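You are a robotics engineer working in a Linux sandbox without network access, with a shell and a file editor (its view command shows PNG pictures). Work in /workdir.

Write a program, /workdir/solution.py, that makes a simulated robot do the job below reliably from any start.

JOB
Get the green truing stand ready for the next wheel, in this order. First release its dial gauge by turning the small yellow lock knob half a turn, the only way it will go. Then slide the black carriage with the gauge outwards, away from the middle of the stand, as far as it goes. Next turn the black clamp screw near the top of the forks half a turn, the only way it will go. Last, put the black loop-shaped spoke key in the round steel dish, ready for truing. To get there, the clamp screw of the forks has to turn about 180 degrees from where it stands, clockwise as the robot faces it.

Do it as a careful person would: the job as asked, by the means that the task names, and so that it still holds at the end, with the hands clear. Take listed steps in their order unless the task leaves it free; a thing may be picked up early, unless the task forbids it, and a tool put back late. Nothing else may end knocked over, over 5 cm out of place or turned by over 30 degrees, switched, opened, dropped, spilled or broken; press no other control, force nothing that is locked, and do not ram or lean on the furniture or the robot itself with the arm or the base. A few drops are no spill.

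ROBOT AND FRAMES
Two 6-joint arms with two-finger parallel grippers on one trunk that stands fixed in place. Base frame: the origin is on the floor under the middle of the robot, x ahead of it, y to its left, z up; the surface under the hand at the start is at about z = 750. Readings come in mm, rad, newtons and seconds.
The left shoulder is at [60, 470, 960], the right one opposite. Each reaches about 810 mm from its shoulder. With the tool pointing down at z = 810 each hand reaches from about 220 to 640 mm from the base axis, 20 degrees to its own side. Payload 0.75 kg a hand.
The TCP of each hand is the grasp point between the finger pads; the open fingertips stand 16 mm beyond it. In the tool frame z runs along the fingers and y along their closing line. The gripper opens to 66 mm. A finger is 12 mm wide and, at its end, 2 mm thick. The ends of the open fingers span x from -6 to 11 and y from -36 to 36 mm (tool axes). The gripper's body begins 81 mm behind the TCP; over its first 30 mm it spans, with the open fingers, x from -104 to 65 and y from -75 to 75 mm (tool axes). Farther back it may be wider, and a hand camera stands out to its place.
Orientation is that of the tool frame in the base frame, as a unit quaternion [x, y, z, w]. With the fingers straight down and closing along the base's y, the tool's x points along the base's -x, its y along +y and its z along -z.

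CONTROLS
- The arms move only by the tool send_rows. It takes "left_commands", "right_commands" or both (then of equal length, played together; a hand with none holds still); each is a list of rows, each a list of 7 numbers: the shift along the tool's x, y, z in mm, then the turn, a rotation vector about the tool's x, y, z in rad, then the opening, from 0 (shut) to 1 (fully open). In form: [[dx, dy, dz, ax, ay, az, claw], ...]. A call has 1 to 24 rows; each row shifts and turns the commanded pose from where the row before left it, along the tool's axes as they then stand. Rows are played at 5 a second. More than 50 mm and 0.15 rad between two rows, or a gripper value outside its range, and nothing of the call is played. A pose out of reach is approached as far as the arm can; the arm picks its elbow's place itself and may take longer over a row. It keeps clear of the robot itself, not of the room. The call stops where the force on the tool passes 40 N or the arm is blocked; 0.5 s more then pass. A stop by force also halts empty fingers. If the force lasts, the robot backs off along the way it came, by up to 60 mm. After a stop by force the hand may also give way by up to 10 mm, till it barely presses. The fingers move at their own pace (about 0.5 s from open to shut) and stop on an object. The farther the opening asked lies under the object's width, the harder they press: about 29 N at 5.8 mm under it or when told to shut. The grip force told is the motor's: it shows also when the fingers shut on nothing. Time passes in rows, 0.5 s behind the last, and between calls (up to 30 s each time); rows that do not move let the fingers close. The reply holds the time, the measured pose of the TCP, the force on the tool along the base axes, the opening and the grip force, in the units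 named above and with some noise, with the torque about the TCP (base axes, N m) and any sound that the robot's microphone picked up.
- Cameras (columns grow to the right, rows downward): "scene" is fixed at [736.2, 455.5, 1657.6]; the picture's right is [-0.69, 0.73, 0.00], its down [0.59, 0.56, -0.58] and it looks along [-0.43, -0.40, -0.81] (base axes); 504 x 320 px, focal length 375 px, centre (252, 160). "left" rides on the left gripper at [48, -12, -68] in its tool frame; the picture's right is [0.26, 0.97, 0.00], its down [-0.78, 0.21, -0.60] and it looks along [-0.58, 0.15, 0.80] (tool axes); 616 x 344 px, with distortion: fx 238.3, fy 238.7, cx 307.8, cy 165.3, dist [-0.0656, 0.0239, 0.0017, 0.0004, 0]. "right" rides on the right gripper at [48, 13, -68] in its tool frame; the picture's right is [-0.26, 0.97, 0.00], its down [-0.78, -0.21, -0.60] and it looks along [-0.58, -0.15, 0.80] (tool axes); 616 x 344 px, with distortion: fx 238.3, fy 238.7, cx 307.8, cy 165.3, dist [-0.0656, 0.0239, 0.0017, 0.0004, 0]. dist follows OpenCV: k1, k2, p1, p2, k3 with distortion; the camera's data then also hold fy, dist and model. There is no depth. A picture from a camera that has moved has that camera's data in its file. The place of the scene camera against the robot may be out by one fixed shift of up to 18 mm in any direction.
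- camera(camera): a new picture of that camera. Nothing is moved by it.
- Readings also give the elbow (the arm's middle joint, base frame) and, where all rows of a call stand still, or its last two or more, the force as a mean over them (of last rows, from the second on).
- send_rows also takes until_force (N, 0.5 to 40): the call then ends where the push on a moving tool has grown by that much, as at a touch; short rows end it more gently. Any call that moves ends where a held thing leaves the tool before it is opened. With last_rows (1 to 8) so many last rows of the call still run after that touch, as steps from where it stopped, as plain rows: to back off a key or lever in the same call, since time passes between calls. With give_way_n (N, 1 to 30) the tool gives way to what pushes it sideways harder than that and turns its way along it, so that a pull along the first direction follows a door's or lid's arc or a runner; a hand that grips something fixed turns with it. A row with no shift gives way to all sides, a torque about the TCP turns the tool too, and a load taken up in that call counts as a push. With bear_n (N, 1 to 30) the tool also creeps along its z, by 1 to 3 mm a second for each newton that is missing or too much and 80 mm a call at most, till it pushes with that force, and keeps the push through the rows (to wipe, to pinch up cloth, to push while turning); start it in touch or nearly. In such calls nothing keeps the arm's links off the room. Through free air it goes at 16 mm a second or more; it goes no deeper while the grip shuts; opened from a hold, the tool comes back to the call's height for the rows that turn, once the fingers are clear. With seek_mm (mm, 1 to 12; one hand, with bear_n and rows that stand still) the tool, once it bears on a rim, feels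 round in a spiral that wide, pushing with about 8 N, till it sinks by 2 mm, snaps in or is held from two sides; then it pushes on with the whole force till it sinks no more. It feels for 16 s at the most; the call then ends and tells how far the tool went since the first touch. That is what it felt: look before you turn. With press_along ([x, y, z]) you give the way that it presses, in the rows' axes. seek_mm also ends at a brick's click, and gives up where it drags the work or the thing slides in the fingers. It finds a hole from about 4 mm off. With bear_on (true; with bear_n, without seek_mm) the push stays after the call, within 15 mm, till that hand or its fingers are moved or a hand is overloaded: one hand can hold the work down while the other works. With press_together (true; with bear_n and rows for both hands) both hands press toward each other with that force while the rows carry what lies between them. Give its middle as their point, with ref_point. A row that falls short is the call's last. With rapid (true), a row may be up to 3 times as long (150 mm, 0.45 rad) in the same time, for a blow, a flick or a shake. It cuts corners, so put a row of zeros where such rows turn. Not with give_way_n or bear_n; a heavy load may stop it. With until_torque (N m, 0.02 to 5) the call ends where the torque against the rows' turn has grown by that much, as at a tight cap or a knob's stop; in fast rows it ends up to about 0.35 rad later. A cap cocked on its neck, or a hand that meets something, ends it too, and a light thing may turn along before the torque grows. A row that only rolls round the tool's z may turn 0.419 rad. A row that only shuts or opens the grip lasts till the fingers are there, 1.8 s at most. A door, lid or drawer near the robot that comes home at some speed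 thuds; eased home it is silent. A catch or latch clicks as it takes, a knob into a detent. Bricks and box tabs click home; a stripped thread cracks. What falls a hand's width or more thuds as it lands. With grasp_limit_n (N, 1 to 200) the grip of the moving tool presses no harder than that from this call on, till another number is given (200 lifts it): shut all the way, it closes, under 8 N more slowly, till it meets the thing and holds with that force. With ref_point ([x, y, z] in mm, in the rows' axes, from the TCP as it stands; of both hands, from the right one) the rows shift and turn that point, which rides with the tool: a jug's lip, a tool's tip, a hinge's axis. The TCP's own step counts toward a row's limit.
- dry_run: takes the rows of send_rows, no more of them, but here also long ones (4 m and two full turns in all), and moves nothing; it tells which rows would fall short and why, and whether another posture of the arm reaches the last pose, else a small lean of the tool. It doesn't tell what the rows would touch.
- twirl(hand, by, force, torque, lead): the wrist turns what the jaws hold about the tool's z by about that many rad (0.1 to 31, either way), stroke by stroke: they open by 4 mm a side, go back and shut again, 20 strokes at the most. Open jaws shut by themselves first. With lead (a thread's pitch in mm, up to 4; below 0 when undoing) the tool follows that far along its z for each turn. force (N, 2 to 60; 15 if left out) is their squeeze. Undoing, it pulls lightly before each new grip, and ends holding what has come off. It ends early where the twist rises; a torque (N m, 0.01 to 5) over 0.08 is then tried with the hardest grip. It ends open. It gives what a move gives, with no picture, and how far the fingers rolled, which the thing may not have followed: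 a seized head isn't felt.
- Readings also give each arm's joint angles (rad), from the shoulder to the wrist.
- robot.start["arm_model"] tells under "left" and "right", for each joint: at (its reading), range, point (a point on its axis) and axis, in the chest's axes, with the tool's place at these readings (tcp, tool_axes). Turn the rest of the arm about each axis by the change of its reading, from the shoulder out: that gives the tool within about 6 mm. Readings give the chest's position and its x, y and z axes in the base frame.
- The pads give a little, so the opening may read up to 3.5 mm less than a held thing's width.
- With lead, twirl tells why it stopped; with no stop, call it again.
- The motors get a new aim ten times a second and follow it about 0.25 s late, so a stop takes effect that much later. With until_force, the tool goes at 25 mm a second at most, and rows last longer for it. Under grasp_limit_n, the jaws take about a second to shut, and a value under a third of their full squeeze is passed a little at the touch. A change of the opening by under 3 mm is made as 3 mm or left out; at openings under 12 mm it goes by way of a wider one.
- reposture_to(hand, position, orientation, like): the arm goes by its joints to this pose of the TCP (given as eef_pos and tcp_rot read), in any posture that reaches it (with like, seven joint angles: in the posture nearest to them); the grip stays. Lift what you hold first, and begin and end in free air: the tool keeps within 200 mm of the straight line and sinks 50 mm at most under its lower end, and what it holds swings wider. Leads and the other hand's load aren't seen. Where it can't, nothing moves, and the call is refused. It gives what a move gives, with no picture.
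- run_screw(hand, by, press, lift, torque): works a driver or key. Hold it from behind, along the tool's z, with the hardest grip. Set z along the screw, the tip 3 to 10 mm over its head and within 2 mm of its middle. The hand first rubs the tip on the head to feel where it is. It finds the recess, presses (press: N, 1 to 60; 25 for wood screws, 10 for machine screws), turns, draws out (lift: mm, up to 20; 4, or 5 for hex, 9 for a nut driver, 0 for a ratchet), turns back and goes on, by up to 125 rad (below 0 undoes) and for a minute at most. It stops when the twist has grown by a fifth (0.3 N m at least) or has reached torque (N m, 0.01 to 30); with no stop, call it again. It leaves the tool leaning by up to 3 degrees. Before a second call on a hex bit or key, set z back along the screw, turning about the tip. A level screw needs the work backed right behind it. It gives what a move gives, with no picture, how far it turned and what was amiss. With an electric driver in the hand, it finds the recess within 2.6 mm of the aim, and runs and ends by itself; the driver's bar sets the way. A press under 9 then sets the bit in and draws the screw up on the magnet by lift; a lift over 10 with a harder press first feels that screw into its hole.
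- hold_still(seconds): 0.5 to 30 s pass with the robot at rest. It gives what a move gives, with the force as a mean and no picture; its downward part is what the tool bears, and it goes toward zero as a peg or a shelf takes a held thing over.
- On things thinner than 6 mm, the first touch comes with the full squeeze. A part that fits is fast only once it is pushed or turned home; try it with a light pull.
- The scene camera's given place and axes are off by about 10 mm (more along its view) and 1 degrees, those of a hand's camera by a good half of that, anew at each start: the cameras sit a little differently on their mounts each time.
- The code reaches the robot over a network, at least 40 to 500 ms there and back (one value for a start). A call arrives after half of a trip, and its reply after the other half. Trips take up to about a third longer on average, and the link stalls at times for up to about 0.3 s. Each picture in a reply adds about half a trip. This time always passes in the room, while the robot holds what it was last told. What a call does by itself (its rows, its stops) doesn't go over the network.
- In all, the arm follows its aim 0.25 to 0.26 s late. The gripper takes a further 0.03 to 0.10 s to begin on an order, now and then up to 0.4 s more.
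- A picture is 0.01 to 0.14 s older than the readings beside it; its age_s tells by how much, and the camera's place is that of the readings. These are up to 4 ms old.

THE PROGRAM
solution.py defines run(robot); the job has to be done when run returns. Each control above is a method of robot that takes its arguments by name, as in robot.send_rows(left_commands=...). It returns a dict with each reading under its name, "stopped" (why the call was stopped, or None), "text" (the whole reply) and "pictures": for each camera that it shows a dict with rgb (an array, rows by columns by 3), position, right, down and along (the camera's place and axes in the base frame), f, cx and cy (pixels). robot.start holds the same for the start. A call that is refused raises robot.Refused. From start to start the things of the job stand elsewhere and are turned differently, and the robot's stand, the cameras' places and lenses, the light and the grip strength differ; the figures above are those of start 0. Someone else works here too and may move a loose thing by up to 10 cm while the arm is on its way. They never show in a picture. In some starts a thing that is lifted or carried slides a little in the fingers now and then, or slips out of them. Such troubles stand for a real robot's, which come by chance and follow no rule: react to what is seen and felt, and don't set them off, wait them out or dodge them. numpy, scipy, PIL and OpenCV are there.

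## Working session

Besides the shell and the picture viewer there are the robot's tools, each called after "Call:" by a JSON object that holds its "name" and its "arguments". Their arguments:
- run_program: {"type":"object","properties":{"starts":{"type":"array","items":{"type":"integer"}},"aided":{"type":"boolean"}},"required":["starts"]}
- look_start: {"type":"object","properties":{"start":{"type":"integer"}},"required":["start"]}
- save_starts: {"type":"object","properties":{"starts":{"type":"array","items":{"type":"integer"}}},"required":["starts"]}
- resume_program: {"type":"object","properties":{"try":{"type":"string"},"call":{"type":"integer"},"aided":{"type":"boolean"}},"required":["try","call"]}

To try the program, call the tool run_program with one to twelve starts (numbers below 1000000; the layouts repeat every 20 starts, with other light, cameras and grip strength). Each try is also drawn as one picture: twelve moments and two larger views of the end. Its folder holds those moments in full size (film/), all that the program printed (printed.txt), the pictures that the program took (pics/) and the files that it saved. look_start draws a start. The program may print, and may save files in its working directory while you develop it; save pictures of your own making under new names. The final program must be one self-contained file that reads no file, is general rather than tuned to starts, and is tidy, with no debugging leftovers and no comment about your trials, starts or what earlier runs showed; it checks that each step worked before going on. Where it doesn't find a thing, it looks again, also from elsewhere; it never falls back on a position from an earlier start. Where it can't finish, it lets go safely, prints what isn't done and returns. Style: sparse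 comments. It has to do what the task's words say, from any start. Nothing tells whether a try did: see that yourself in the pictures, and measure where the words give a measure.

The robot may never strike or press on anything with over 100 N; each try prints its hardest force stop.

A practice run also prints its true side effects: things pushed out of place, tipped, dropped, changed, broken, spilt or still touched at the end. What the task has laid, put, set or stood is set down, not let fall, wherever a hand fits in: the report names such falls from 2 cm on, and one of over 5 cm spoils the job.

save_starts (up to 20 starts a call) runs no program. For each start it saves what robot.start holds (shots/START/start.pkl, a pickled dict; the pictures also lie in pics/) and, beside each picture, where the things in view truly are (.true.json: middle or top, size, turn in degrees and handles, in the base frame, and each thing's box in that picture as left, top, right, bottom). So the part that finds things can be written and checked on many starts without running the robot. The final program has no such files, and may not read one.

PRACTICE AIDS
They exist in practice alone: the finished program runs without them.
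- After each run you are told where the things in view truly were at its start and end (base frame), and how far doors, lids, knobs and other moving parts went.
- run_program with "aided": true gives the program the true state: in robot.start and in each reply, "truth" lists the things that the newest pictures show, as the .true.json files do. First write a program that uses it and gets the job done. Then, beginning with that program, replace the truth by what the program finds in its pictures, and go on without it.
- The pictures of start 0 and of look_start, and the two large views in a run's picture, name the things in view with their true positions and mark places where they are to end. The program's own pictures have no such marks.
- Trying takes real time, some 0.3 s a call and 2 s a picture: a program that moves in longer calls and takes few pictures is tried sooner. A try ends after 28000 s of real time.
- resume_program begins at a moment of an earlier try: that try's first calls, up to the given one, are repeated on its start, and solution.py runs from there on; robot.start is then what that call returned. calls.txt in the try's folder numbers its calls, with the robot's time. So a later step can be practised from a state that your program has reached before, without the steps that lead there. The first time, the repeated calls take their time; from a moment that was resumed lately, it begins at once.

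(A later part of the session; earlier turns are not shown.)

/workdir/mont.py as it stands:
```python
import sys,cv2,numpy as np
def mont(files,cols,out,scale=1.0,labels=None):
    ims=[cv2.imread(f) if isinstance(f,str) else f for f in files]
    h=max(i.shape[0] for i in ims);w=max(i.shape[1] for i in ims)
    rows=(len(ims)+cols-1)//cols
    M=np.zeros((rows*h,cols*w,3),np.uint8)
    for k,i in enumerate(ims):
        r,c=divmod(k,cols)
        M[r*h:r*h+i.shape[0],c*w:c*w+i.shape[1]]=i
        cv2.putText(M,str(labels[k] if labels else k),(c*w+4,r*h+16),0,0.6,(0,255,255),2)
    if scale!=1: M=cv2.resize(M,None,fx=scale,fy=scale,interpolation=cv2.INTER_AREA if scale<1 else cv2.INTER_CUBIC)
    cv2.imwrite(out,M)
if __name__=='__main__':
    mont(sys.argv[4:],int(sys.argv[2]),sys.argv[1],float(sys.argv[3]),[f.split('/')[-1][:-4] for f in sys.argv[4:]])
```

View /workdir/v/hands.png

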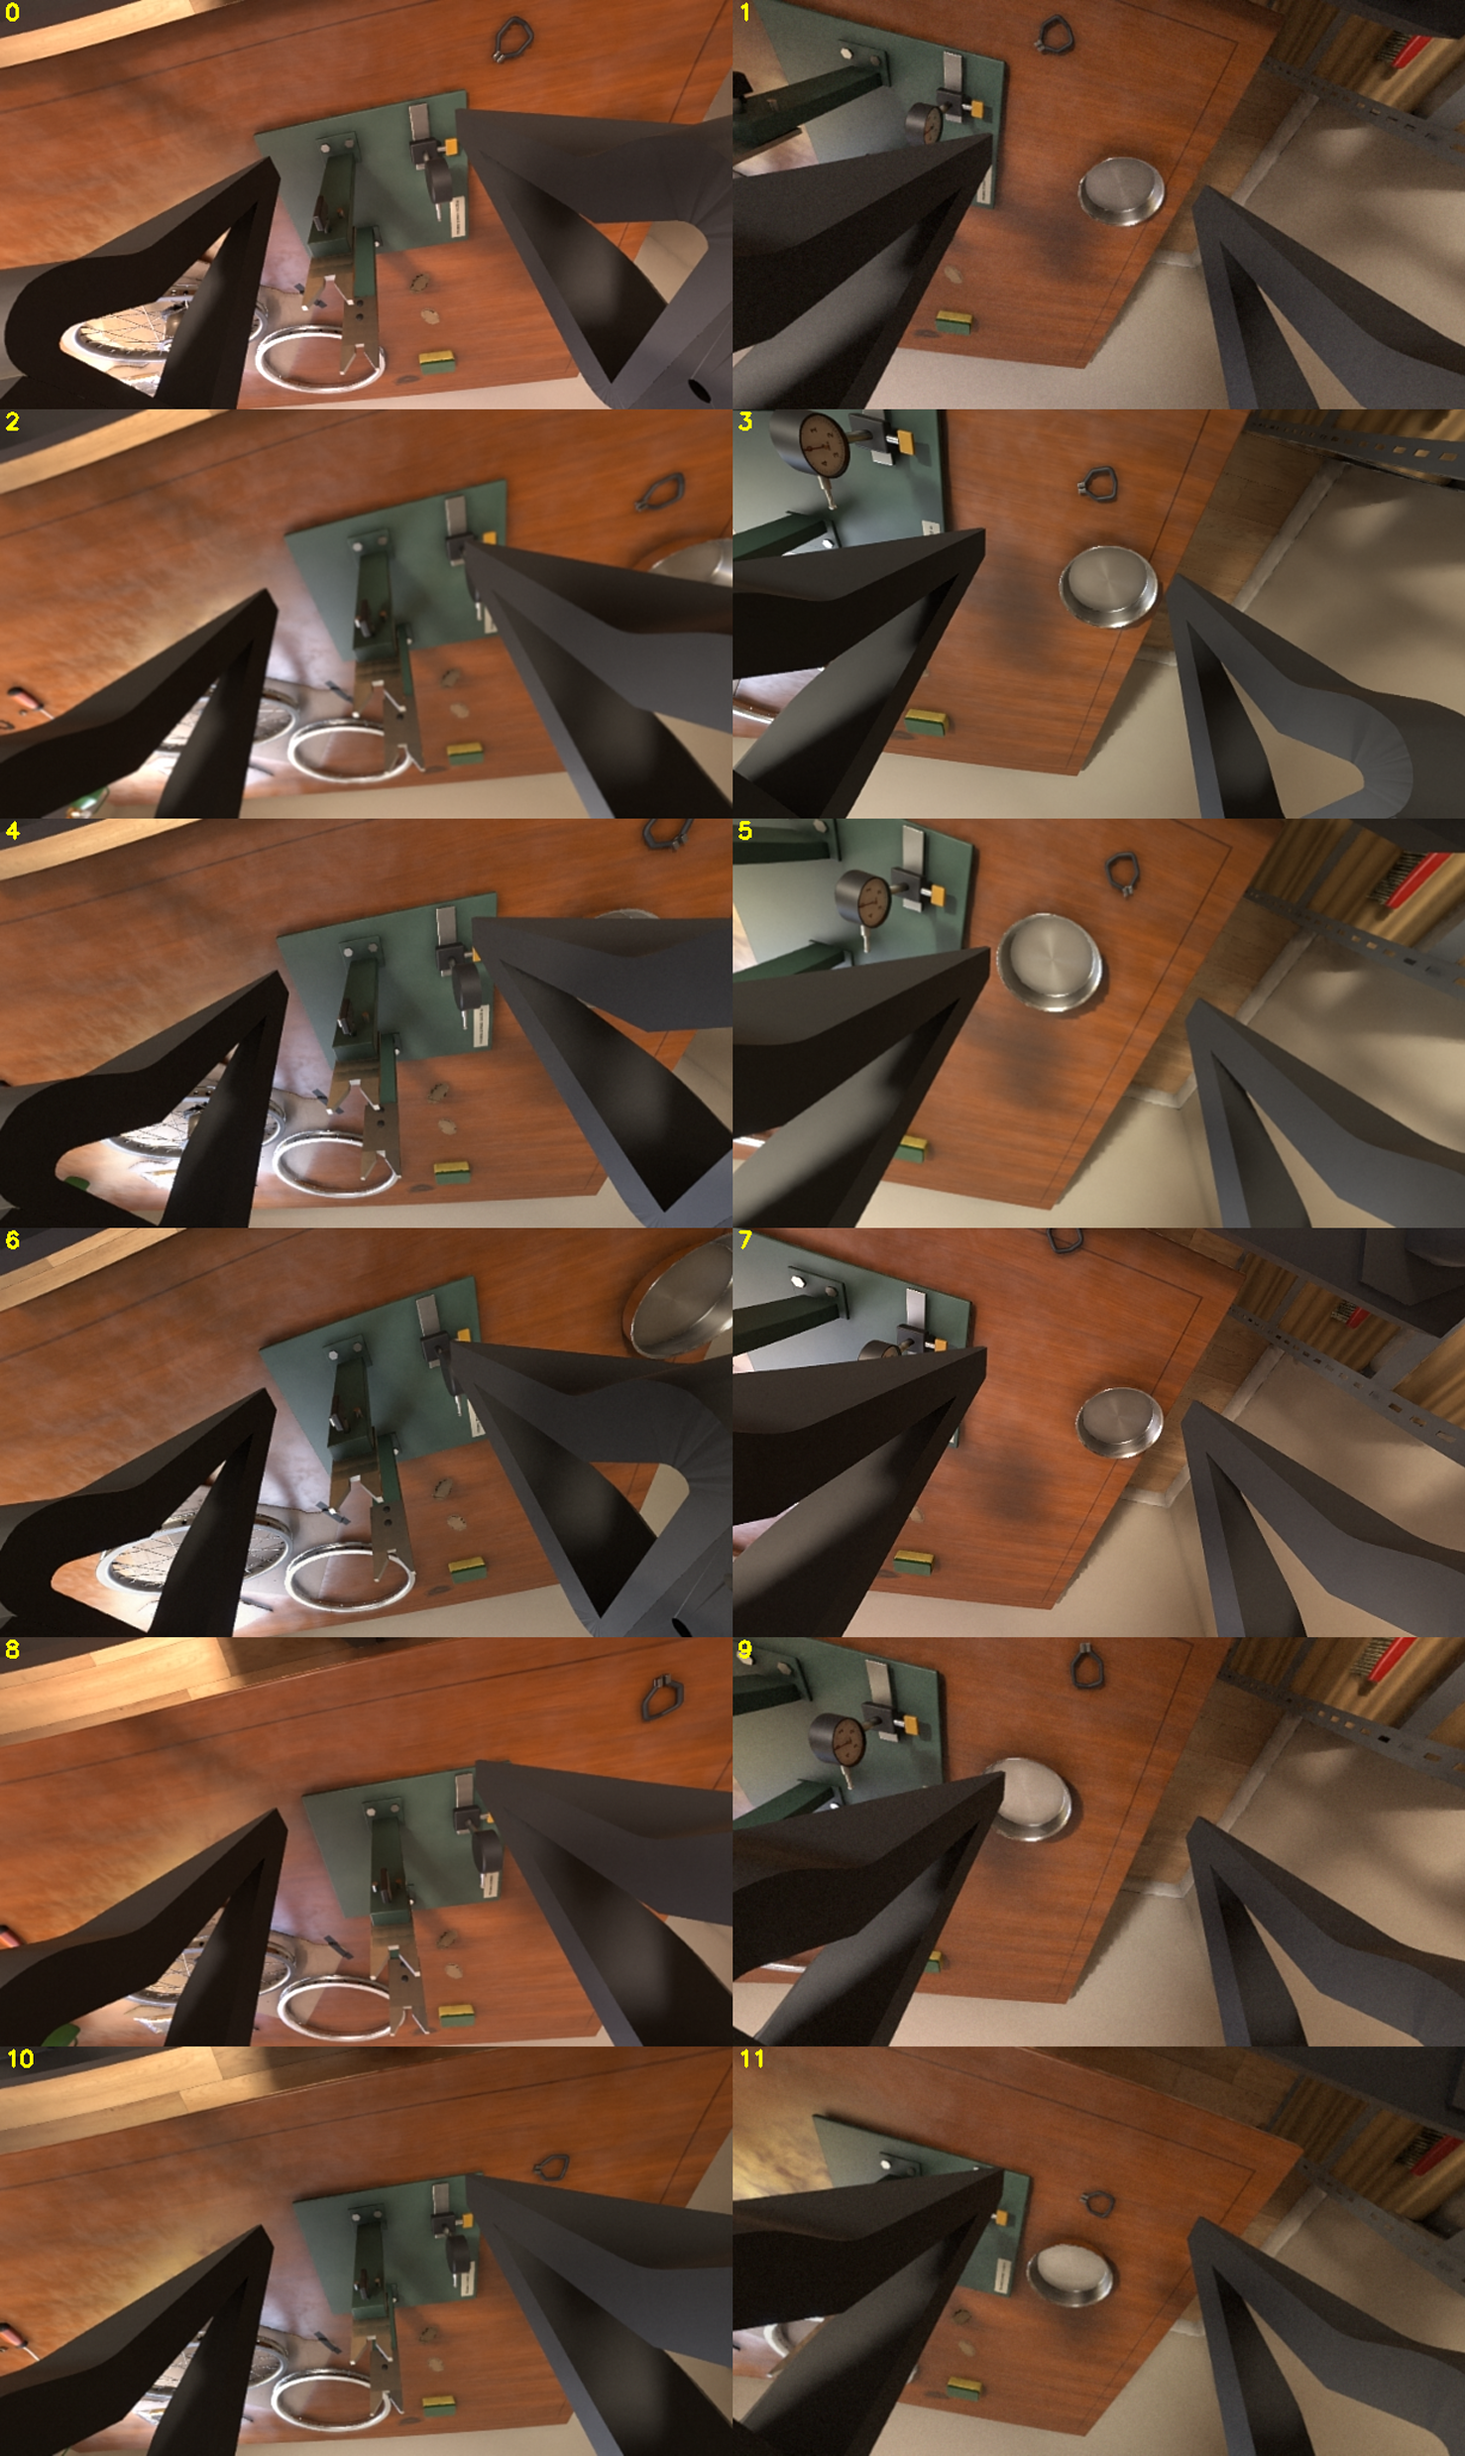

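View /workdir/v/z.png

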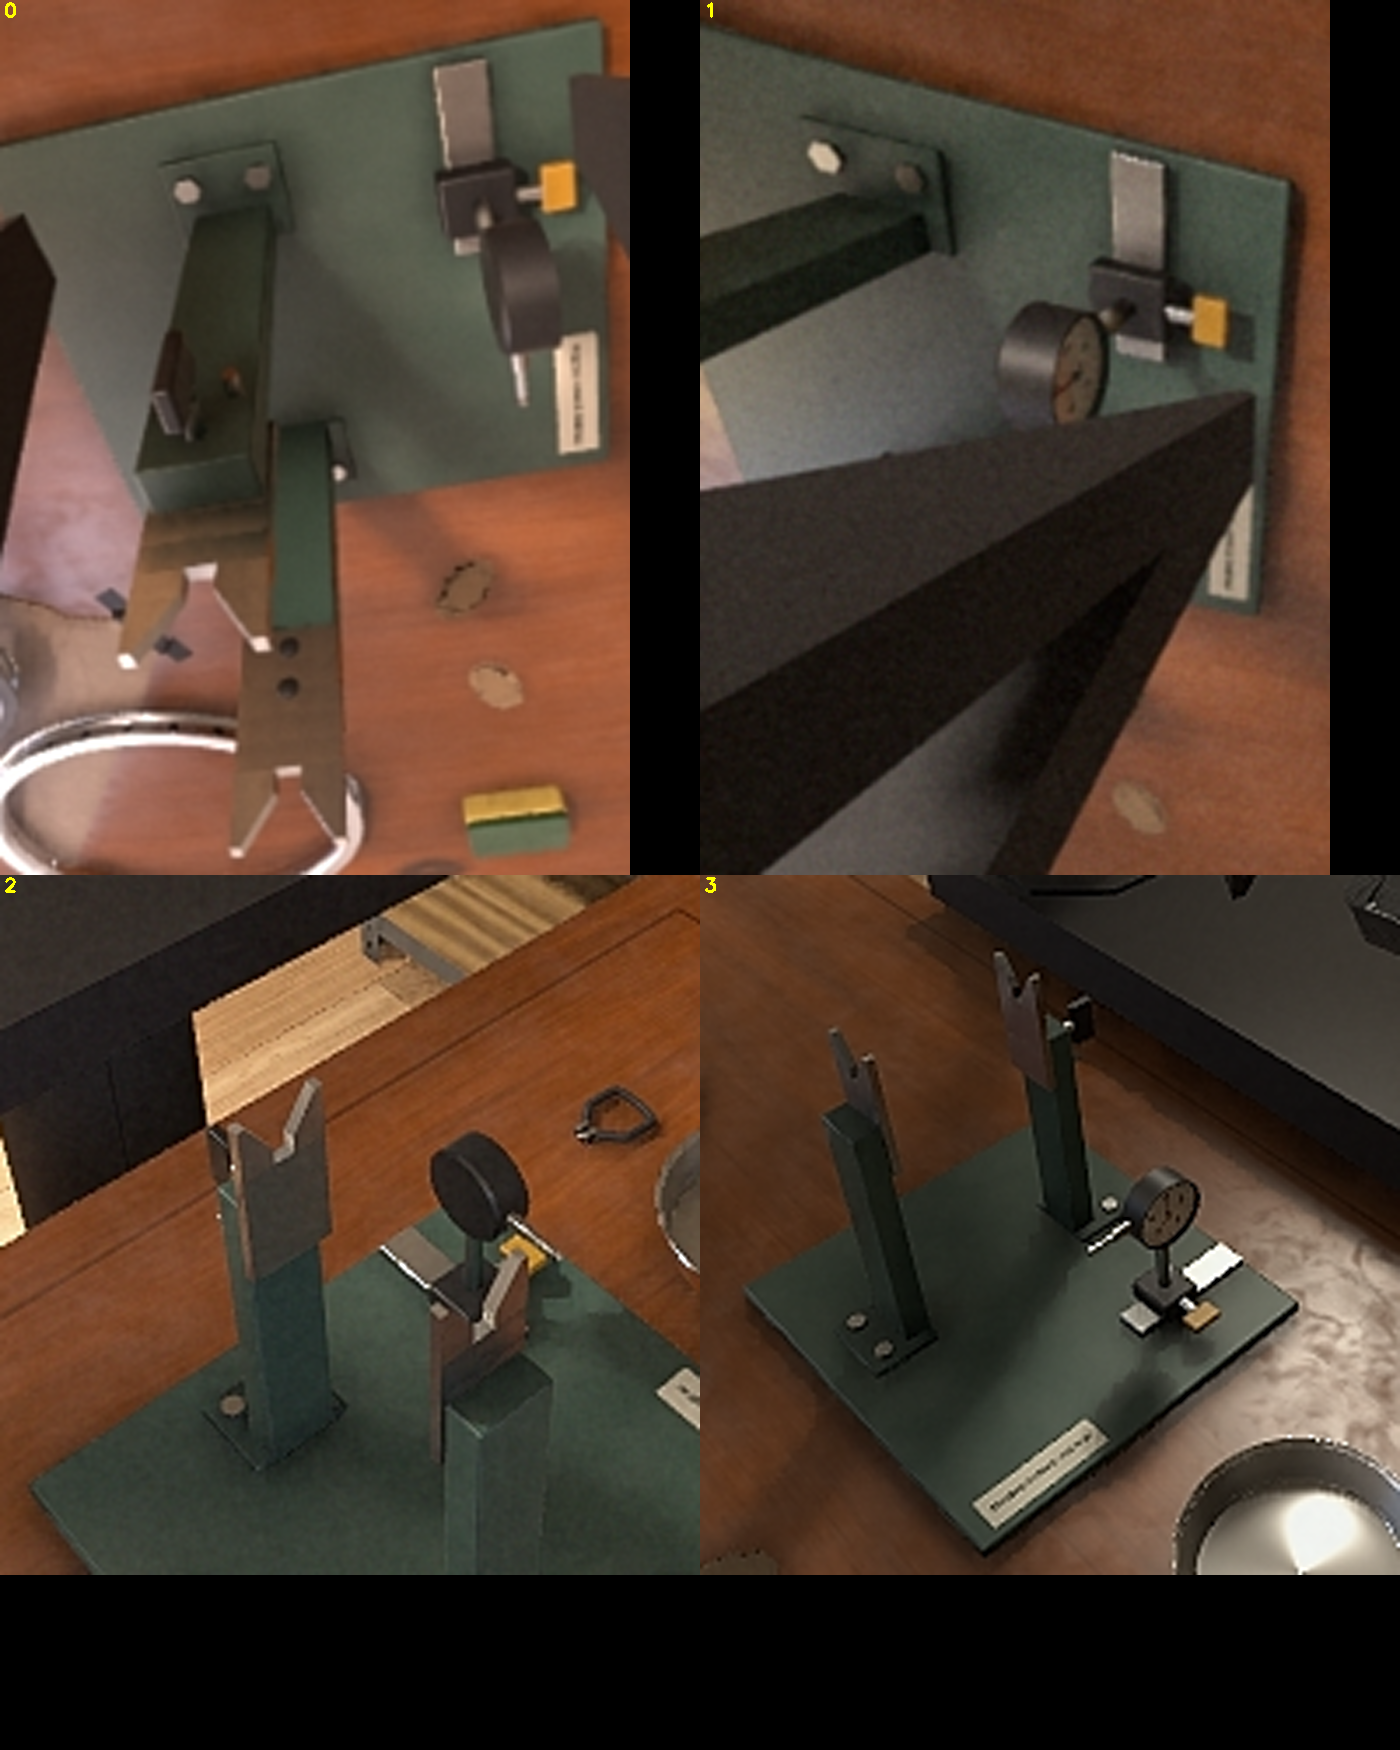

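```bash
cd /workdir; mkdir -p src
cat > src/kin.py <<'E'
import numpy as np
from scipy.spatial.transform import Rotation as Rot


def unit(v):
    v = np.asarray(v, float)
    return v / np.linalg.norm(v)


def rot(v):
    return Rot.from_rotvec(np.asarray(v, float)).as_matrix()


def rotvec(R):
    return Rot.from_matrix(R).as_rotvec()


def frame(z, y):
    z = unit(z)
    y = unit(np.asarray(y, float) - np.dot(y, z) * z)
    return np.column_stack([np.cross(y, z), y, z])


class Chain:
    def __init__(self, start, hand):
        m = start["arm_model"][hand]
        self.at = np.array(m["at"], float)
        self.range = np.array(m["range"], float)
        C = np.array(start["chest axes"], float).T
        o = np.array(start["chest position"], float)
        self.point = np.array(m["point"], float) @ C.T + o
        self.axis = np.array(m["axis"], float) @ C.T
        self.tcp = C @ np.array(m["tcp"], float) + o
        self.R = Rot.from_matrix(C @ np.array(m["tool_axes"], float).T).as_matrix()
        self.live = [i for i in range(7) if np.linalg.norm(self.axis[i]) > 0.5]

    def fk(self, q):
        R, t = np.eye(3), np.zeros(3)
        pts, axes = [], []
        for i in self.live:
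            a = unit(self.axis[i])
            pts.append(R @ self.point[i] + t)
            axes.append(R @ a)
            Ri = rot(a * (q[i] - self.at[i]))
            t = t + R @ (self.point[i] - Ri @ self.point[i])
            R = R @ Ri
        return R @ self.tcp + t, R @ self.R, np.array(pts), np.array(axes)

    def ik(self, p, R, q0):
        q = np.array(q0, float)
        for _ in range(80):
            pc, Rc, pts, axes = self.fk(q)
            e = np.r_[p - pc, 200 * rotvec(R @ Rc.T)]
            if np.linalg.norm(e) < 0.05:
                break
            J = np.vstack([np.cross(axes, pc - pts).T, 200 * axes.T])
            dq = J.T @ np.linalg.solve(J @ J.T + 25 * np.eye(6), e)
            q[self.live] += dq * min(1, 0.3 / np.abs(dq).max())
            q = np.clip(q, self.range[:, 0], self.range[:, 1])
        return q, np.linalg.norm(e)
E
cat > t_ik.py <<'E'
import sys,pickle;sys.path.insert(0,'src')
from kin import *
np.set_printoptions(precision=2,suppress=True,linewidth=150)
d=pickle.load(open('shots/0/start.pkl','rb'))
L=Chain(d,'left');Rr=Chain(d,'right')
for S in [(500,-65),(450,-65),(550,-15),(550,-115),(500,-165),(550,-165)]:
    K=np.array([S[0]-69,S[1]+123,781.])
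    print('stand',S)
    for sgn in (1,-1):
      for e in (55,):
        q=L.at
        for ph in (0,-25,-50,0,25,50):
            R=rot([0,np.radians(ph),0])@frame([0,-np.cos(np.radians(e)),-np.sin(np.radians(e))],[sgn,0,0])
            q,err=L.ik(K-R[:,2]*8,R,q)
            if ph in(-50,0,50):print('  knob',sgn,'toolx',R[:,0],e,ph,q[L.live],round(err,1))
    W=np.array([S[0]-105,S[1]-35,940.])
    for nm,C in(('R',Rr),('L',L)):
        q=C.at
        for e in (60,30,0):
            R=frame([np.cos(np.radians(e)),0,-np.sin(np.radians(e))],[0,1,0])
            q,err=C.ik(W,R,q)
        print('  screw',nm,R[:,0],q[C.live],round(err,1))
E
python3 t_ik.py | head -70
```

```text
stand (500, -65)
  knob 1 toolx [ 0.    0.82 -0.57] 55 0 [ 0.67  0.73  1.55  0.85  0.64 -1.54] 0.0
  knob 1 toolx [ 0.44  0.82 -0.37] 55 -50 [ 0.9   0.65  1.93  3.05  0.34 -3.05] 214.6
  knob 1 toolx [ 0.    0.82 -0.57] 55 0 [ 0.67  0.72  1.55  0.85  0.64 -1.54] 0.0
  knob 1 toolx [-0.44  0.82 -0.37] 55 50 [ 0.53  1.22  0.72  0.95  1.61 -0.93] 5.9
  knob -1 toolx [ 0.   -0.82  0.57] 55 0 [0.67 0.73 1.55 0.85 0.64 1.6 ] 0.0
  knob -1 toolx [-0.44 -0.82  0.37] 55 -50 [ 0.88  0.69  1.98  3.05  0.55 -1.25] 72.0
  knob -1 toolx [ 0.   -0.82  0.57] 55 0 [0.67 0.73 1.55 0.85 0.64 1.6 ] 0.0
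  knob -1 toolx [ 0.44 -0.82  0.37] 55 50 [0.53 1.22 0.73 0.95 1.61 2.21] 5.8
  screw R [-0.  0. -1.] [ 1.22  0.57  1.92 -1.85  1.36  2.52] 0.0
  screw L [-0.  0. -1.] [ 1.34  1.16  0.71 -1.64  1.35  1.87] 0.0
stand (450, -65)
  knob 1 toolx [ 0.    0.82 -0.57] 55 0 [ 0.74  0.63  1.74  0.96  0.54 -1.62] 0.0
  knob 1 toolx [ 0.44  0.82 -0.37] 55 -50 [ 1.02  0.58  2.05  3.05  0.31 -3.05] 210.6
  knob 1 toolx [ 0.    0.82 -0.57] 55 0 [ 0.74  0.63  1.74  0.96  0.54 -1.62] 0.0
  knob 1 toolx [-0.44  0.82 -0.37] 55 50 [ 0.58  1.05  1.12  0.98  1.45 -1.08] 0.0
  knob -1 toolx [ 0.   -0.82  0.57] 55 0 [0.74 0.63 1.74 0.97 0.54 1.52] 0.0
  knob -1 toolx [-0.44 -0.82  0.37] 55 -50 [ 1.    0.64  2.12  3.05  0.65 -1.28] 104.2
  knob -1 toolx [ 0.   -0.82  0.57] 55 0 [0.74 0.63 1.74 0.97 0.54 1.52] 0.0
  knob -1 toolx [ 0.44 -0.82  0.37] 55 50 [0.58 1.05 1.12 0.98 1.45 2.06] 0.0
  screw R [-0.  0. -1.] [ 1.34  0.55  1.98 -1.76  1.44  2.54] 0.0
  screw L [-0.  0. -1.] [ 1.42  1.22  0.03 -1.45  1.51  0.5 ] 205.0
stand (550, -15)
  knob 1 toolx [ 0.    0.82 -0.57] 55 0 [ 0.52  0.76  1.48  0.81  0.75 -1.62] 0.0
  knob 1 toolx [ 0.44  0.82 -0.37] 55 -50 [ 0.7   0.68  1.96  3.05  0.51 -3.05] 231.5
  knob 1 toolx [ 0.    0.82 -0.57] 55 0 [ 0.52  0.76  1.48  0.81  0.75 -1.62] 0.0
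  knob 1 toolx [-0.44  0.82 -0.37] 55 50 [ 0.42  1.22  0.45  0.92  1.78 -0.88] 83.1
  knob -1 toolx [ 0.   -0.82  0.57] 55 0 [0.52 0.76 1.48 0.82 0.75 1.52] 0.0
  knob -1 toolx [-0.44 -0.82  0.37] 55 -50 [ 0.7   0.69  1.96  3.05  0.52 -1.08] 2.3
  knob -1 toolx [ 0.   -0.82  0.57] 55 0 [0.52 0.76 1.48 0.82 0.75 1.52] 0.0
  knob -1 toolx [ 0.44 -0.82  0.37] 55 50 [0.41 1.22 0.45 0.92 1.78 2.26] 82.9
  screw R [-0.  0. -1.] [ 1.16  0.72  1.62 -1.87  1.27  2.38] 0.0
  screw L [-0.  0. -1.] [ 1.23  0.99  1.04 -1.73  1.27  2.06] 0.0
stand (550, -115)
  knob 1 toolx [ 0.    0.82 -0.57] 55 0 [ 0.68  0.94  1.11  0.67  0.8  -1.3 ] 0.0
  knob 1 toolx [ 0.44  0.82 -0.37] 55 -50 [ 0.87  0.82  1.64  0.33 -0.34 -1.37] 0.0
  knob 1 toolx [ 0.    0.82 -0.57] 55 0 [ 0.68  0.94  1.11  0.67  0.8  -1.3 ] 0.0
  knob 1 toolx [-0.44  0.82 -0.37] 55 50 [ 0.55  1.15  0.47  0.95  1.63 -0.81] 168.1
  knob -1 toolx [ 0.   -0.82  0.57] 55 0 [0.68 0.94 1.12 0.67 0.8  1.84] 0.0
  knob -1 toolx [-0.44 -0.82  0.37] 55 -50 [ 0.87  0.82  1.64  0.32 -0.34  1.78] 0.0
  knob -1 toolx [ 0.   -0.82  0.57] 55 0 [0.68 0.94 1.12 0.67 0.8  1.84] 0.0
  knob -1 toolx [ 0.44 -0.82  0.37] 55 50 [0.55 1.16 0.48 0.95 1.63 2.33] 168.0
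  screw R [-0.  0. -1.] [ 1.05  0.53  2.02 -2.02  1.29  2.61] 0.0
  screw L [-0.  0. -1.] [ 1.28  1.19  0.33 -1.61  1.27  1.69] 193.8
stand (500, -165)
  knob 1 toolx [ 0.    0.82 -0.57] 55 0 [ 0.81  0.93  1.13  0.64  0.72 -1.17] 0.0
  knob 1 toolx [ 0.44  0.82 -0.37] 55 -50 [ 1.02  0.84  1.58  0.73 -0.36 -1.66] 0.0
  knob 1 toolx [ 0.    0.82 -0.57] 55 0 [ 0.81  0.93  1.13  0.64  0.72 -1.17] 0.0
  knob 1 toolx [-0.44  0.82 -0.37] 55 50 [ 0.66  1.22  0.4   0.99  1.59 -0.72] 195.8
  knob -1 toolx [ 0.   -0.82  0.57] 55 0 [0.81 0.93 1.13 0.64 0.72 1.97] 0.0
  knob -1 toolx [-0.44 -0.82  0.37] 55 -50 [ 1.02  0.84  1.58  0.72 -0.36  1.48] 0.0
  knob -1 toolx [ 0.   -0.82  0.57] 55 0 [0.81 0.93 1.13 0.64 0.72 1.97] 0.0
  knob -1 toolx [ 0.44 -0.82  0.37] 55 50 [0.66 1.22 0.39 0.99 1.59 2.43] 198.1
  screw R [-0.  0. -1.] [ 1.11  0.41  2.29 -2.    1.38  2.74] 0.0
  screw L [-0.  0. -1.] [ 1.37  1.12  0.33 -1.61  1.34  1.7 ] 204.4
stand (550, -165)
  knob 1 toolx [ 0.    0.82 -0.57] 55 0 [ 0.75  1.08  0.83  0.57  0.88 -1.11] 0.0
  knob 1 toolx [ 0.44  0.82 -0.37] 55 -50 [ 0.93  0.9   1.43  0.69 -0.26 -1.69] 0.0
  knob 1 toolx [ 0.    0.82 -0.57] 55 0 [ 0.75  1.08  0.83  0.57  0.88 -1.11] 0.0
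  knob 1 toolx [-0.44  0.82 -0.37] 55 50 [ 0.62  1.22  0.18  0.96  1.64 -0.66] 145.9
  knob -1 toolx [ 0.   -0.82  0.57] 55 0 [0.75 1.08 0.83 0.58 0.88 2.03] 0.0
  knob -1 toolx [-0.44 -0.82  0.37] 55 -50 [ 0.93  0.9   1.43  0.68 -0.26  1.45] 0.0
  knob -1 toolx [ 0.   -0.82  0.57] 55 0 [0.75 1.08 0.83 0.58 0.88 2.03] 0.0
  knob -1 toolx [ 0.44 -0.82  0.37] 55 50 [0.62 1.22 0.17 0.96 1.65 2.48] 153.4
  screw R [-0.  0. -1.] [ 0.97  0.45  2.19 -2.11  1.3   2.72] 0.0
  screw L [-0.  0. -1.] [ 1.3   1.11  0.33 -1.62  1.25  1.71] 213.7
```

```bash
cd /workdir; cat > src/e1.py <<'E'
import pickle, time
np.set_printoptions(precision=2, suppress=True, linewidth=150)
LOG = []


def pose(r, h):
    return np.array(r[h + "_eef_pos"], float), Rot.from_quat(r[h + "_tcp_rot"]).as_matrix()


class Arm:
    def __init__(s, robot, h):
        s.robot, s.h = robot, h
        s.p, s.R = pose(robot.start, h)
        s.claw = 1.0
        s.last = robot.start

    def go(s, p, R, claw=None, step=25, turn=0.12, **kw):
        claw = s.claw if claw is None else claw
        p = np.array(p, float)
        w = rotvec(R @ s.R.T)
        n = max(1, int(np.ceil(max(np.linalg.norm(p - s.p) / step, np.linalg.norm(w) / turn))))
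        rows = []
        p0, R0 = s.p, s.R
        for i in range(1, n + 1):
            pi, Ri = p0 + (p - p0) * i / n, rot(w * i / n) @ R0
            rows.append([*(s.R.T @ (pi - s.p)), *rotvec(s.R.T @ Ri), claw])
            s.p, s.R = pi, Ri
        for i in range(0, len(rows), 24):
            r = s.robot.send_rows(**{s.h + "_commands": [[float(v) for v in x] for x in rows[i:i + 24]]}, **kw)
        s.claw = claw
        s.last = r
        pm, Rm = pose(r, s.h)
        print(s.h, 'cmd', p, 'err', pm - p, np.degrees(rotvec(Rm @ R.T)), 'F', r[s.h + '_ft_force'], 'q', r[s.h + '_joint angles'], r['stopped'], list(r['pictures']))
        return r


def snap(robot, cam, tag):
    r = robot.camera(camera=cam)
    LOG.append((tag, cam, r))
    return r


def run(robot):
    L, R = Arm(robot, 'left'), Arm(robot, 'right')
    D = frame([0, 0, -1], [0, 1, 0])
    r = L.go(L.p, L.R)
    print(r['text'])
    for i in range(3):
        L.go(L.p, L.R)
    r = snap(robot, 'left', 'a')
    print(r['text'], list(r))
    K = np.array([431, 58, 781.])
    L.go([330, 150, 950], D)
    snap(robot, 'left', 'top')
    e = np.radians(55)
    T = frame([0, -np.cos(e), -np.sin(e)], [-1, 0, 0])
    for d in (120, 70, 45):
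        L.go(K - T[:, 2] * d, T)
        L.go(L.p, L.R)
        snap(robot, 'left', 'knob%d' % d)
    snap(robot, 'scene', 'knob')
    for dx in (1, 1, 1, 1, 1, 1, -1, -1, -1, -1, -1, -1):
        L.go(L.p + [dx, 0, 0], T)
    for dx in (1, 1, 1, 1, 1, 1, -1, -1, -1, -1, -1, -1):
        L.go(L.p + [0, 0, dx], T)
    L.go(L.p, T, 0.0)
    snap(robot, 'left', 'closed')
    L.go(L.p, T, 0.5)
    snap(robot, 'left', 'half')
    R.go([270, 40, 950], D)
    snap(robot, 'right', 'side')
    H = frame([1, 0, -0.6], [0, 1, 0])
    R.go([300, 40, 860], H)
    snap(robot, 'right', 'side2')
    R.go([300, -40, 940], H)
    H = frame([1, 0, 0], [0, 1, 0])
    R.go([320, -100, 940], H)
    snap(robot, 'right', 'screw')
    snap(robot, 'scene', 'screw')
    R.go([355, -100, 940], H)
    snap(robot, 'right', 'screw2')
    pickle.dump(LOG, open('log.pkl', 'wb'))
E
cat src/kin.py src/e1.py > solution.py
```

```text
(no output)
```

Call:
{"name": "run_program", "arguments": {"starts": [0], "aided": true}}

```text
start 0: the program ran to its end; ended at 61 s after 55 calls; force stops 0; side effects: none; picture: runs/002_start0/film.png
truly, at the start (base frame, mm): lock knob of the gauge middle [431.0, 58.0, 781.0], turned to 180.0 degrees (shut 0.0, open 180.0); gauge carriage middle [431.0, 23.0, 837.0], slid to 0.0 (shut 0.0, open 40.0); clamp screw of the forks middle [395.0, -100.0, 940.0], turned to 0.0 degrees (shut 0.0, open 1080.0); spoke key middle [313.0, 150.0, 754.0], turned -46.0 degrees; steel parts dish middle [519.0, 311.0, 771.0], turned -156.0 degrees; moving fork middle [437.0, -100.0, 954.0], slid to 0.0 (shut 0.0, open 7.0); gauge plunger middle [483.0, 21.0, 863.0], slid to -0.0 (shut 0.0, open 8.0); truing stand middle [500.0, -65.0, 879.0], turned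 180.0 degrees
truly, at the end (base frame, mm): lock knob of the gauge middle [431.0, 58.0, 781.0], turned to 180.0 degrees (shut 0.0, open 180.0); gauge carriage middle [431.0, 23.0, 837.0], slid to 0.0 (shut 0.0, open 40.0); clamp screw of the forks middle [395.0, -100.0, 940.0], turned to 0.0 degrees (shut 0.0, open 1080.0); spoke key middle [313.0, 150.0, 754.0], turned -46.0 degrees; steel parts dish middle [519.0, 311.0, 771.0], turned -156.0 degrees; moving fork middle [437.0, -100.0, 954.0], slid to 0.0 (shut 0.0, open 7.0); truing stand middle [500.0, -65.0, 879.0], turned 180.0 degrees; cardboard scrap middle [760.0, -15.0, 752.0], turned -30.0 degrees; spoke nipple middle [612.0, -405.0, 831.0], turned 22.0 degrees; spoke nipple middle [589.0, -429.0, 843.0], turned 46.0 degrees; spoke nipple middle [571.0, -458.0, 853.0], turned 23.0 degrees
truly, parts that move: lock knob of the gauge turns from 0 (shut) to 180 (open) degrees: 180 at the start, 180 to 180 on the way, 180 at the end; gauge carriage slides from 0 (shut) to 40 (open) mm: 0 at the start, 0 to 0 on the way, 0 at the end; clamp screw of the forks turns from 0 (shut) to 1080 (open) degrees: 0 at the start, 0 to 0 on the way, 0 at the end; moving fork slides from 0 (shut) to 7 (open) mm: 0 at the start, 0 to 0 on the way, 0 at the end; gauge plunger slides from 0 (shut) to 8 (open) mm: -0 at the start, -0 to -0 on the way, -0 at the end
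] F [1.5, -0.7, -1.8] q [0.632, 0.637, 0.0, 1.606, 0.826, 0.695, 1.604] None []
left cmd [431.    83.81 821.86] err [-1.   -0.51 -6.66] [ 0.03  0.72 -0.14] F [1.8, -1.7, -3.9] q [0.632, 0.637, 0.0, 1.606, 0.824, 0.695, 1.606] None []
left cmd [431.    83.81 822.86] err [-1.2  -0.31 -7.76] [ 0.1   0.64 -0.12] F [2.6, -2.4, -4.2] q [0.632, 0.637, 0.0, 1.606, 0.822, 0.695, 1.609] None []
left cmd [431.    83.81 823.86] err [-1.3  -0.21 -8.36] [ 0.18  0.72 -0.14] F [4.1, -2.9, -5.0] q [0.632, 0.637, 0.0, 1.606, 0.82, 0.696, 1.611] None []
left cmd [431.    83.81 822.86] err [-1.5  -0.21 -7.26] [ 0.1   0.8  -0.17] F [6.4, -5.0, -3.4] q [0.632, 0.637, 0.0, 1.606, 0.82, 0.696, 1.611] None []
left cmd [431.    83.81 821.86] err [-1.6  -0.41 -6.06] [ 0.1   0.8  -0.17] F [4.9, -4.3, -1.3] q [0.632, 0.635, 0.0, 1.607, 0.822, 0.696, 1.607] None []
left cmd [431.    83.81 820.86] err [-1.6  -0.51 -4.96] [-0.05  0.75 -0.32] F [3.9, -3.9, -1.7] q [0.632, 0.635, 0.0, 1.607, 0.824, 0.696, 1.606] None []
left cmd [431.    83.81 819.86] err [-1.7  -0.61 -3.86] [ 0.03  0.67 -0.3 ] F [3.8, -2.9, -0.2] q [0.632, 0.635, 0.0, 1.607, 0.826, 0.696, 1.604] None []
left cmd [431.    83.81 818.86] err [-1.5  -0.71 -2.86] [-0.15  0.7  -0.22] F [2.9, -2.1, 0.4] q [0.632, 0.635, 0.0, 1.607, 0.827, 0.695, 1.602] None []
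left cmd [431.    83.81 817.86] err [-1.2  -0.81 -2.06] [-0.08  0.57 -0.35] F [1.3, -0.4, 0.6] q [0.632, 0.635, 0.0, 1.607, 0.829, 0.695, 1.6] None []
left cmd [431.    83.81 817.86] err [-0.3  -0.71 -2.26] [-0.05  0.33 -0.02] F [-1.8, 0.5, -0.2] q [0.632, 0.635, 0.0, 1.607, 0.827, 0.689, 1.602] None []
left cmd [431.    83.81 817.86] err [-0.7  -0.61 -2.36] [ 0.    0.54 -0.17] F [-4.7, 3.2, 0.0] q [0.632, 0.635, 0.0, 1.607, 0.824, 0.691, 1.606] None []
right cmd [270.  40. 950.] err [ 0.1 -3.4  3.6] [-0.11  0.   -0.11] F [-10.6, -28.0, -5.8] q [1.178, 0.756, 0.0, 0.761, 0.0, 1.627, 1.178] None []
right cmd [300.  40. 860.] err [1.5 4.5 9. ] [ 1.04  0.11 -0.2 ] F [0.8, 4.4, 4.1] q [1.435, 0.812, 0.0, 1.285, -1.143, 1.196, 1.995] None []
right cmd [300. -40. 940.] err [-1.1  1.7 -8.9] [-1.01 -0.2  -0.31] F [1.6, 17.4, -3.6] q [1.417, 0.473, 0.0, 1.686, -1.169, 1.178, 2.019] None []
right cmd [ 320. -100.  940.] err [-0.6  3.6  7.1] [1.46 0.32 0.  ] F [-0.6, 5.2, 5.0] q [1.412, 0.522, 0.0, 1.988, -1.695, 1.473, 2.539] None []
right cmd [ 355. -100.  940.] err [-2.  -0.6  5.3] [ 0.65 -0.16 -0.16] F [-4.3, -12.9, 4.3] q [1.323, 0.538, 0.0, 1.976, -1.772, 1.429, 2.538] None []
```

```bash
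cd /workdir; ls runs/* runs/002_start0/pics | head -60; cut -c1-220 runs/002_start0/printed.txt | head -75
```

```text
runs/002_start0:
calls.txt
film
film.png
log.pkl
pics
printed.txt
solution.py

runs/002_start0/pics:
000_left.json
000_left.png
000_right.json
000_right.png
000_scene.json
000_scene.png
005_left.json
005_left.png
008_left.json
008_left.png
012_left.json
012_left.png
015_left.json
015_left.png
019_left.json
019_left.png
020_scene.json
020_scene.png
051_left.json
051_left.png
053_left.json
053_left.png
055_right.json
055_right.png
058_right.json
058_right.png
061_right.json
061_right.png
062_scene.json
062_scene.png
064_right.json
064_right.png
left cmd [ 291.7  201.4 1130.6] err [0.  0.1 0.1] [0. 0. 0.] F [-0.9, 0.5, -2.4] q [0.859, 0.019, 0.0, 1.309, 0.0, 1.822, 0.857] None []
time_s: 0.9
left_eef_pos: [291.7, 201.5, 1130.7]
left_tcp_rot: [0.001, 1.0, 0.004, -0.003]
left_ft_force: [-0.9, 0.5, -2.4]
left_mean force: [-0.83, 1.18, -1.33]
left_moment: [-0.05, -0.02, -0.06]
left_gripper_width: 66.0
left_grasp_force: 0.1
left_joint angles: [0.859, 0.019, 0.0, 1.309, 0.0, 1.822, 0.857]
left_elbow: [103.1, 420.1, 1259.0]
right_eef_pos: [288.3, -35.7, 1077.3]
right_tcp_rot: [0.0, 1.0, -0.007, -0.004]
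right_ft_force: [1.3, 3.5, 2.5]
right_mean force: [1.82, 2.85, 2.77]
right_moment: [-0.26, 0.14, -0.04]
right_gripper_width: 66.0
right_grasp_force: 0.0
right_joint angles: [1.087, 0.555, 0.0, 0.7, 0.0, 1.902, 1.086]
right_elbow: [156.9, -284.9, 1183.9]
left joints allow a turn about the tool's z of: [3.84, -2.094]
chest position: [-0.0, 0.2, 959.9]
chest axes: [[1.0, 0.0, 0.0], [0.0, 1.0, 0.0], [0.0, 0.0, 1.0]]
left cmd [ 291.7  201.4 1130.6] err [0.  0.  0.1] [0. 0. 0.] F [-1.2, 2.1, -1.6] q [0.859, 0.019, 0.0, 1.309, 0.0, 1.822, 0.857] None []
left cmd [ 291.7  201.4 1130.6] err [0.  0.  0.1] [0. 0. 0.] F [-1.7, 2.0, -1.4] q [0.859, 0.019, 0.0, 1.309, 0.0, 1.822, 0.857] None []
left cmd [ 291.7  201.4 1130.6] err [0.  0.  0.2] [0. 0. 0.] F [-0.8, 0.2, -0.6] q [0.859, 0.019, 0.0, 1.309, 0.0, 1.822, 0.857] None []
taken ['stopped', 'text', 'taken', 'truth', 'pictures']
left cmd [330. 150. 950.] err [0.5 0.6 6.6] [-0.57 -0.46 -0.23] F [1.3, -0.1, 5.4] q [0.869, 0.234, 0.0, 1.613, 0.0, 1.283, 0.864] None []
left cmd [431.   126.83 879.3 ] err [ 0.3  -2.93  5.1 ] [-0.56 -0.47 -0.96] F [1.2, -1.1, 5.2] q [0.555, 0.443, 0.0, 1.684, 0.752, 0.812, 1.63] None []
left cmd [431.   126.83 879.3 ] err [ 0.3  -3.03  4.7 ] [-0.59 -0.4  -0.72] F [1.9, -2.0, 4.8] q [0.553, 0.443, 0.0, 1.686, 0.757, 0.81, 1.63] None []
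left cmd [431.    98.15 838.34] err [-0.9   1.25  1.96] [-0.23  0.41 -0.3 ] F [-10.9, 8.6, 4.4] q [0.602, 0.562, 0.0, 1.648, 0.803, 0.731, 1.611] None []
left cmd [431.    98.15 838.34] err [-0.5   0.85  1.66] [-0.31  0.34 -0.28] F [-9.4, 7.5, 3.9] q [0.602, 0.564, 0.0, 1.646, 0.803, 0.731, 1.611] None []
left cmd [431.    83.81 817.86] err [-1.3  -0.01  2.94] [-0.23  0.41 -0.3 ] F [-11.1, 7.5, 4.5] q [0.63, 0.623, 0.0, 1.611, 0.824, 0.698, 1.606] None []
left cmd [431.    83.81 817.86] err [-0.6  -0.91  2.44] [-0.33  0.36 -0.2 ] F [-8.5, 7.2, 4.7] q [0.632, 0.627, 0.0, 1.607, 0.824, 0.696, 1.606] None []
left cmd [432.    83.81 817.86] err [-1.3  -1.21  2.44] [-0.23  0.26 -0.25] F [-8.1, 5.6, 4.1] q [0.632, 0.627, 0.0, 1.607, 0.824, 0.696, 1.606] None []
left cmd [433.    83.81 817.86] err [-1.6  -1.61  2.24] [-0.38  0.26 -0.25] F [-11.5, 8.0, 3.6] q [0.632, 0.63, 0.0, 1.604, 0.824, 0.696, 1.606] None []
left cmd [434.    83.81 817.86] err [-2.4  -1.71  2.14] [-0.38  0.11 -0.2 ] F [-11.1, 6.9, 4.1] q [0.632, 0.63, 0.0, 1.602, 0.826, 0.696, 1.606] None []
left cmd [435.    83.81 817.86] err [-1.5  -1.81  2.04] [-0.41  0.13 -0.13] F [-12.4, 7.1, 3.6] q [0.628, 0.634, 0.0, 1.597, 0.824, 0.696, 1.606] None []
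left cmd [436.    83.81 817.86] err [-2.1  -2.01  2.04] [-0.41  0.13 -0.13] F [-11.6, 6.8, 2.6] q [0.628, 0.635, 0.0, 1.595, 0.824, 0.698, 1.606] None []
left cmd [437.    83.81 817.86] err [-1.8  -1.31  2.24] [-0.41  0.13 -0.13] F [-12.4, 7.2, 2.2] q [0.627, 0.637, 0.0, 1.592, 0.822, 0.7, 1.606] None []
left cmd [436.    83.81 817.86] err [-0.6  -1.41  2.34] [-0.49  0.05 -0.1 ] F [-7.7, 4.6, 3.0] q [0.627, 0.637, 0.0, 1.592, 0.822, 0.7, 1.606] None []
left cmd [435.    83.81 817.86] err [ 0.4  -1.41  2.24] [-0.49  0.05 -0.1 ] F [0.9, -0.1, 2.3] q [0.627, 0.637, 0.0, 1.59, 0.822, 0.7, 1.606] None []
left cmd [434.    83.81 817.86] err [ 0.7  -1.21  1.04] [-0.41  0.28 -0.17] F [4.7, -2.9, 2.3] q [0.627, 0.637, 0.0, 1.593, 0.824, 0.7, 1.604] None []
left cmd [433.    83.81 817.86] err [ 1.4  -1.11  0.64] [-0.41  0.28 -0.17] F [5.1, -2.4, 2.8] q [0.627, 0.637, 0.0, 1.595, 0.824, 0.7, 1.604] None []
left cmd [432.    83.81 817.86] err [ 1.3  -0.31 -0.56] [-0.31  0.39 -0.12] F [5.8, -3.2, 1.2] q [0.627, 0.637, 0.0, 1.6, 0.827, 0.696, 1.6] None []
left cmd [431.    83.81 817.86] err [ 0.3  -0.21 -2.06] [-0.08  0.46 -0.15] F [7.2, -3.9, -1.1] q [0.628, 0.637, 0.0, 1.604, 0.827, 0.696, 1.6] None []
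left cmd [431.    83.81 818.86] err [ 0.   -0.51 -3.16] [-0.23  0.46 -0.15] F [5.1, -2.3, -0.5] q [0.63, 0.637, 0.0, 1.606, 0.827, 0.695, 1.6] None []
left cmd [431.    83.81 819.86] err [-0.1  -0.51 -4.26] [-0.15  0.54 -0.17] F [5.3, -3.4, -2.2] q [0.63, 0.637, 0.0, 1.606, 0.827, 0.695, 1.6] None []
left cmd [431.    83.81 820.86] err [-0.9  -0.71 -5.56] [-0.08  0.62 -0.19] F [1.5, -0.7, -1.8] q [0.632, 0.637, 0.0, 1.606, 0.826, 0.695, 1.604] None []
left cmd [431.    83.81 821.86] err [-1.   -0.51 -6.66] [ 0.03  0.72 -0.14] F [1.8, -1.7, -3.9] q [0.632, 0.637, 0.0, 1.606, 0.824, 0.695, 1.606] None []
left cmd [431.    83.81 822.86] err [-1.2  -0.31 -7.76] [ 0.1   0.64 -0.12] F [2.6, -2.4, -4.2] q [0.632, 0.637, 0.0, 1.606, 0.822, 0.695, 1.609] None []
left cmd [431.    83.81 823.86] err [-1.3  -0.21 -8.36] [ 0.18  0.72 -0.14] F [4.1, -2.9, -5.0] q [0.632, 0.637, 0.0, 1.606, 0.82, 0.696, 1.611] None []
left cmd [431.    83.81 822.86] err [-1.5  -0.21 -7.26] [ 0.1   0.8  -0.17] F [6.4, -5.0, -3.4] q [0.632, 0.637, 0.0, 1.606, 0.82, 0.696, 1.611] None []
left cmd [431.    83.81 821.86] err [-1.6  -0.41 -6.06] [ 0.1   0.8  -0.17] F [4.9, -4.3, -1.3] q [0.632, 0.635, 0.0, 1.607, 0.822, 0.696, 1.607] None []
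left cmd [431.    83.81 820.86] err [-1.6  -0.51 -4.96] [-0.05  0.75 -0.32] F [3.9, -3.9, -1.7] q [0.632, 0.635, 0.0, 1.607, 0.824, 0.696, 1.606] None []
left cmd [431.    83.81 819.86] err [-1.7  -0.61 -3.86] [ 0.03  0.67 -0.3 ] F [3.8, -2.9, -0.2] q [0.632, 0.635, 0.0, 1.607, 0.826, 0.696, 1.604] None []
left cmd [431.    83.81 818.86] err [-1.5  -0.71 -2.86] [-0.15  0.7  -0.22] F [2.9, -2.1, 0.4] q [0.632, 0.635, 0.0, 1.607, 0.827, 0.695, 1.602] None []
left cmd [431.    83.81 817.86] err [-1.2  -0.81 -2.06] [-0.08  0.57 -0.35] F [1.3, -0.4, 0.6] q [0.632, 0.635, 0.0, 1.607, 0.829, 0.695, 1.6] None []
left cmd [431.    83.81 817.86] err [-0.3  -0.71 -2.26] [-0.05  0.33 -0.02] F [-1.8, 0.5, -0.2] q [0.632, 0.635, 0.0, 1.607, 0.827, 0.689, 1.602] None []
left cmd [431.    83.81 817.86] err [-0.7  -0.61 -2.36] [ 0.    0.54 -0.17] F [-4.7, 3.2, 0.0] q [0.632, 0.635, 0.0, 1.607, 0.824, 0.691, 1.606] None []
right cmd [270.  40. 950.] err [ 0.1 -3.4  3.6] [-0.11  0.   -0.11] F [-10.6, -28.0, -5.8] q [1.178, 0.756, 0.0, 0.761, 0.0, 1.627, 1.178] None []
right cmd [300.  40. 860.] err [1.5 4.5 9. ] [ 1.04  0.11 -0.2 ] F [0.8, 4.4, 4.1] q [1.435, 0.812, 0.0, 1.285, -1.143, 1.196, 1.995] None []
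right cmd [300. -40. 940.] err [-1.1  1.7 -8.9] [-1.01 -0.2  -0.31] F [1.6, 17.4, -3.6] q [1.417, 0.473, 0.0, 1.686, -1.169, 1.178, 2.019] None []
right cmd [ 320. -100.  940.] err [-0.6  3.6  7.1] [1.46 0.32 0.  ] F [-0.6, 5.2, 5.0] q [1.412, 0.522, 0.0, 1.988, -1.695, 1.473, 2.539] None []
right cmd [ 355. -100.  940.] err [-2.  -0.6  5.3] [ 0.65 -0.16 -0.16] F [-4.3, -12.9, 4.3] q [1.323, 0.538, 0.0, 1.976, -1.772, 1.429, 2.538] None []
```

```bash
cd /workdir; python3 mont.py v/a.png 2 1.5 runs/002_start0/pics/{008_left,012_left,015_left,019_left,051_left,053_left,055_right,058_right,061_right,064_right}.png; python3 mont.py v/b.png 2 2 runs/002_start0/pics/{020,062}_scene.png
```

```text
(no output)
```

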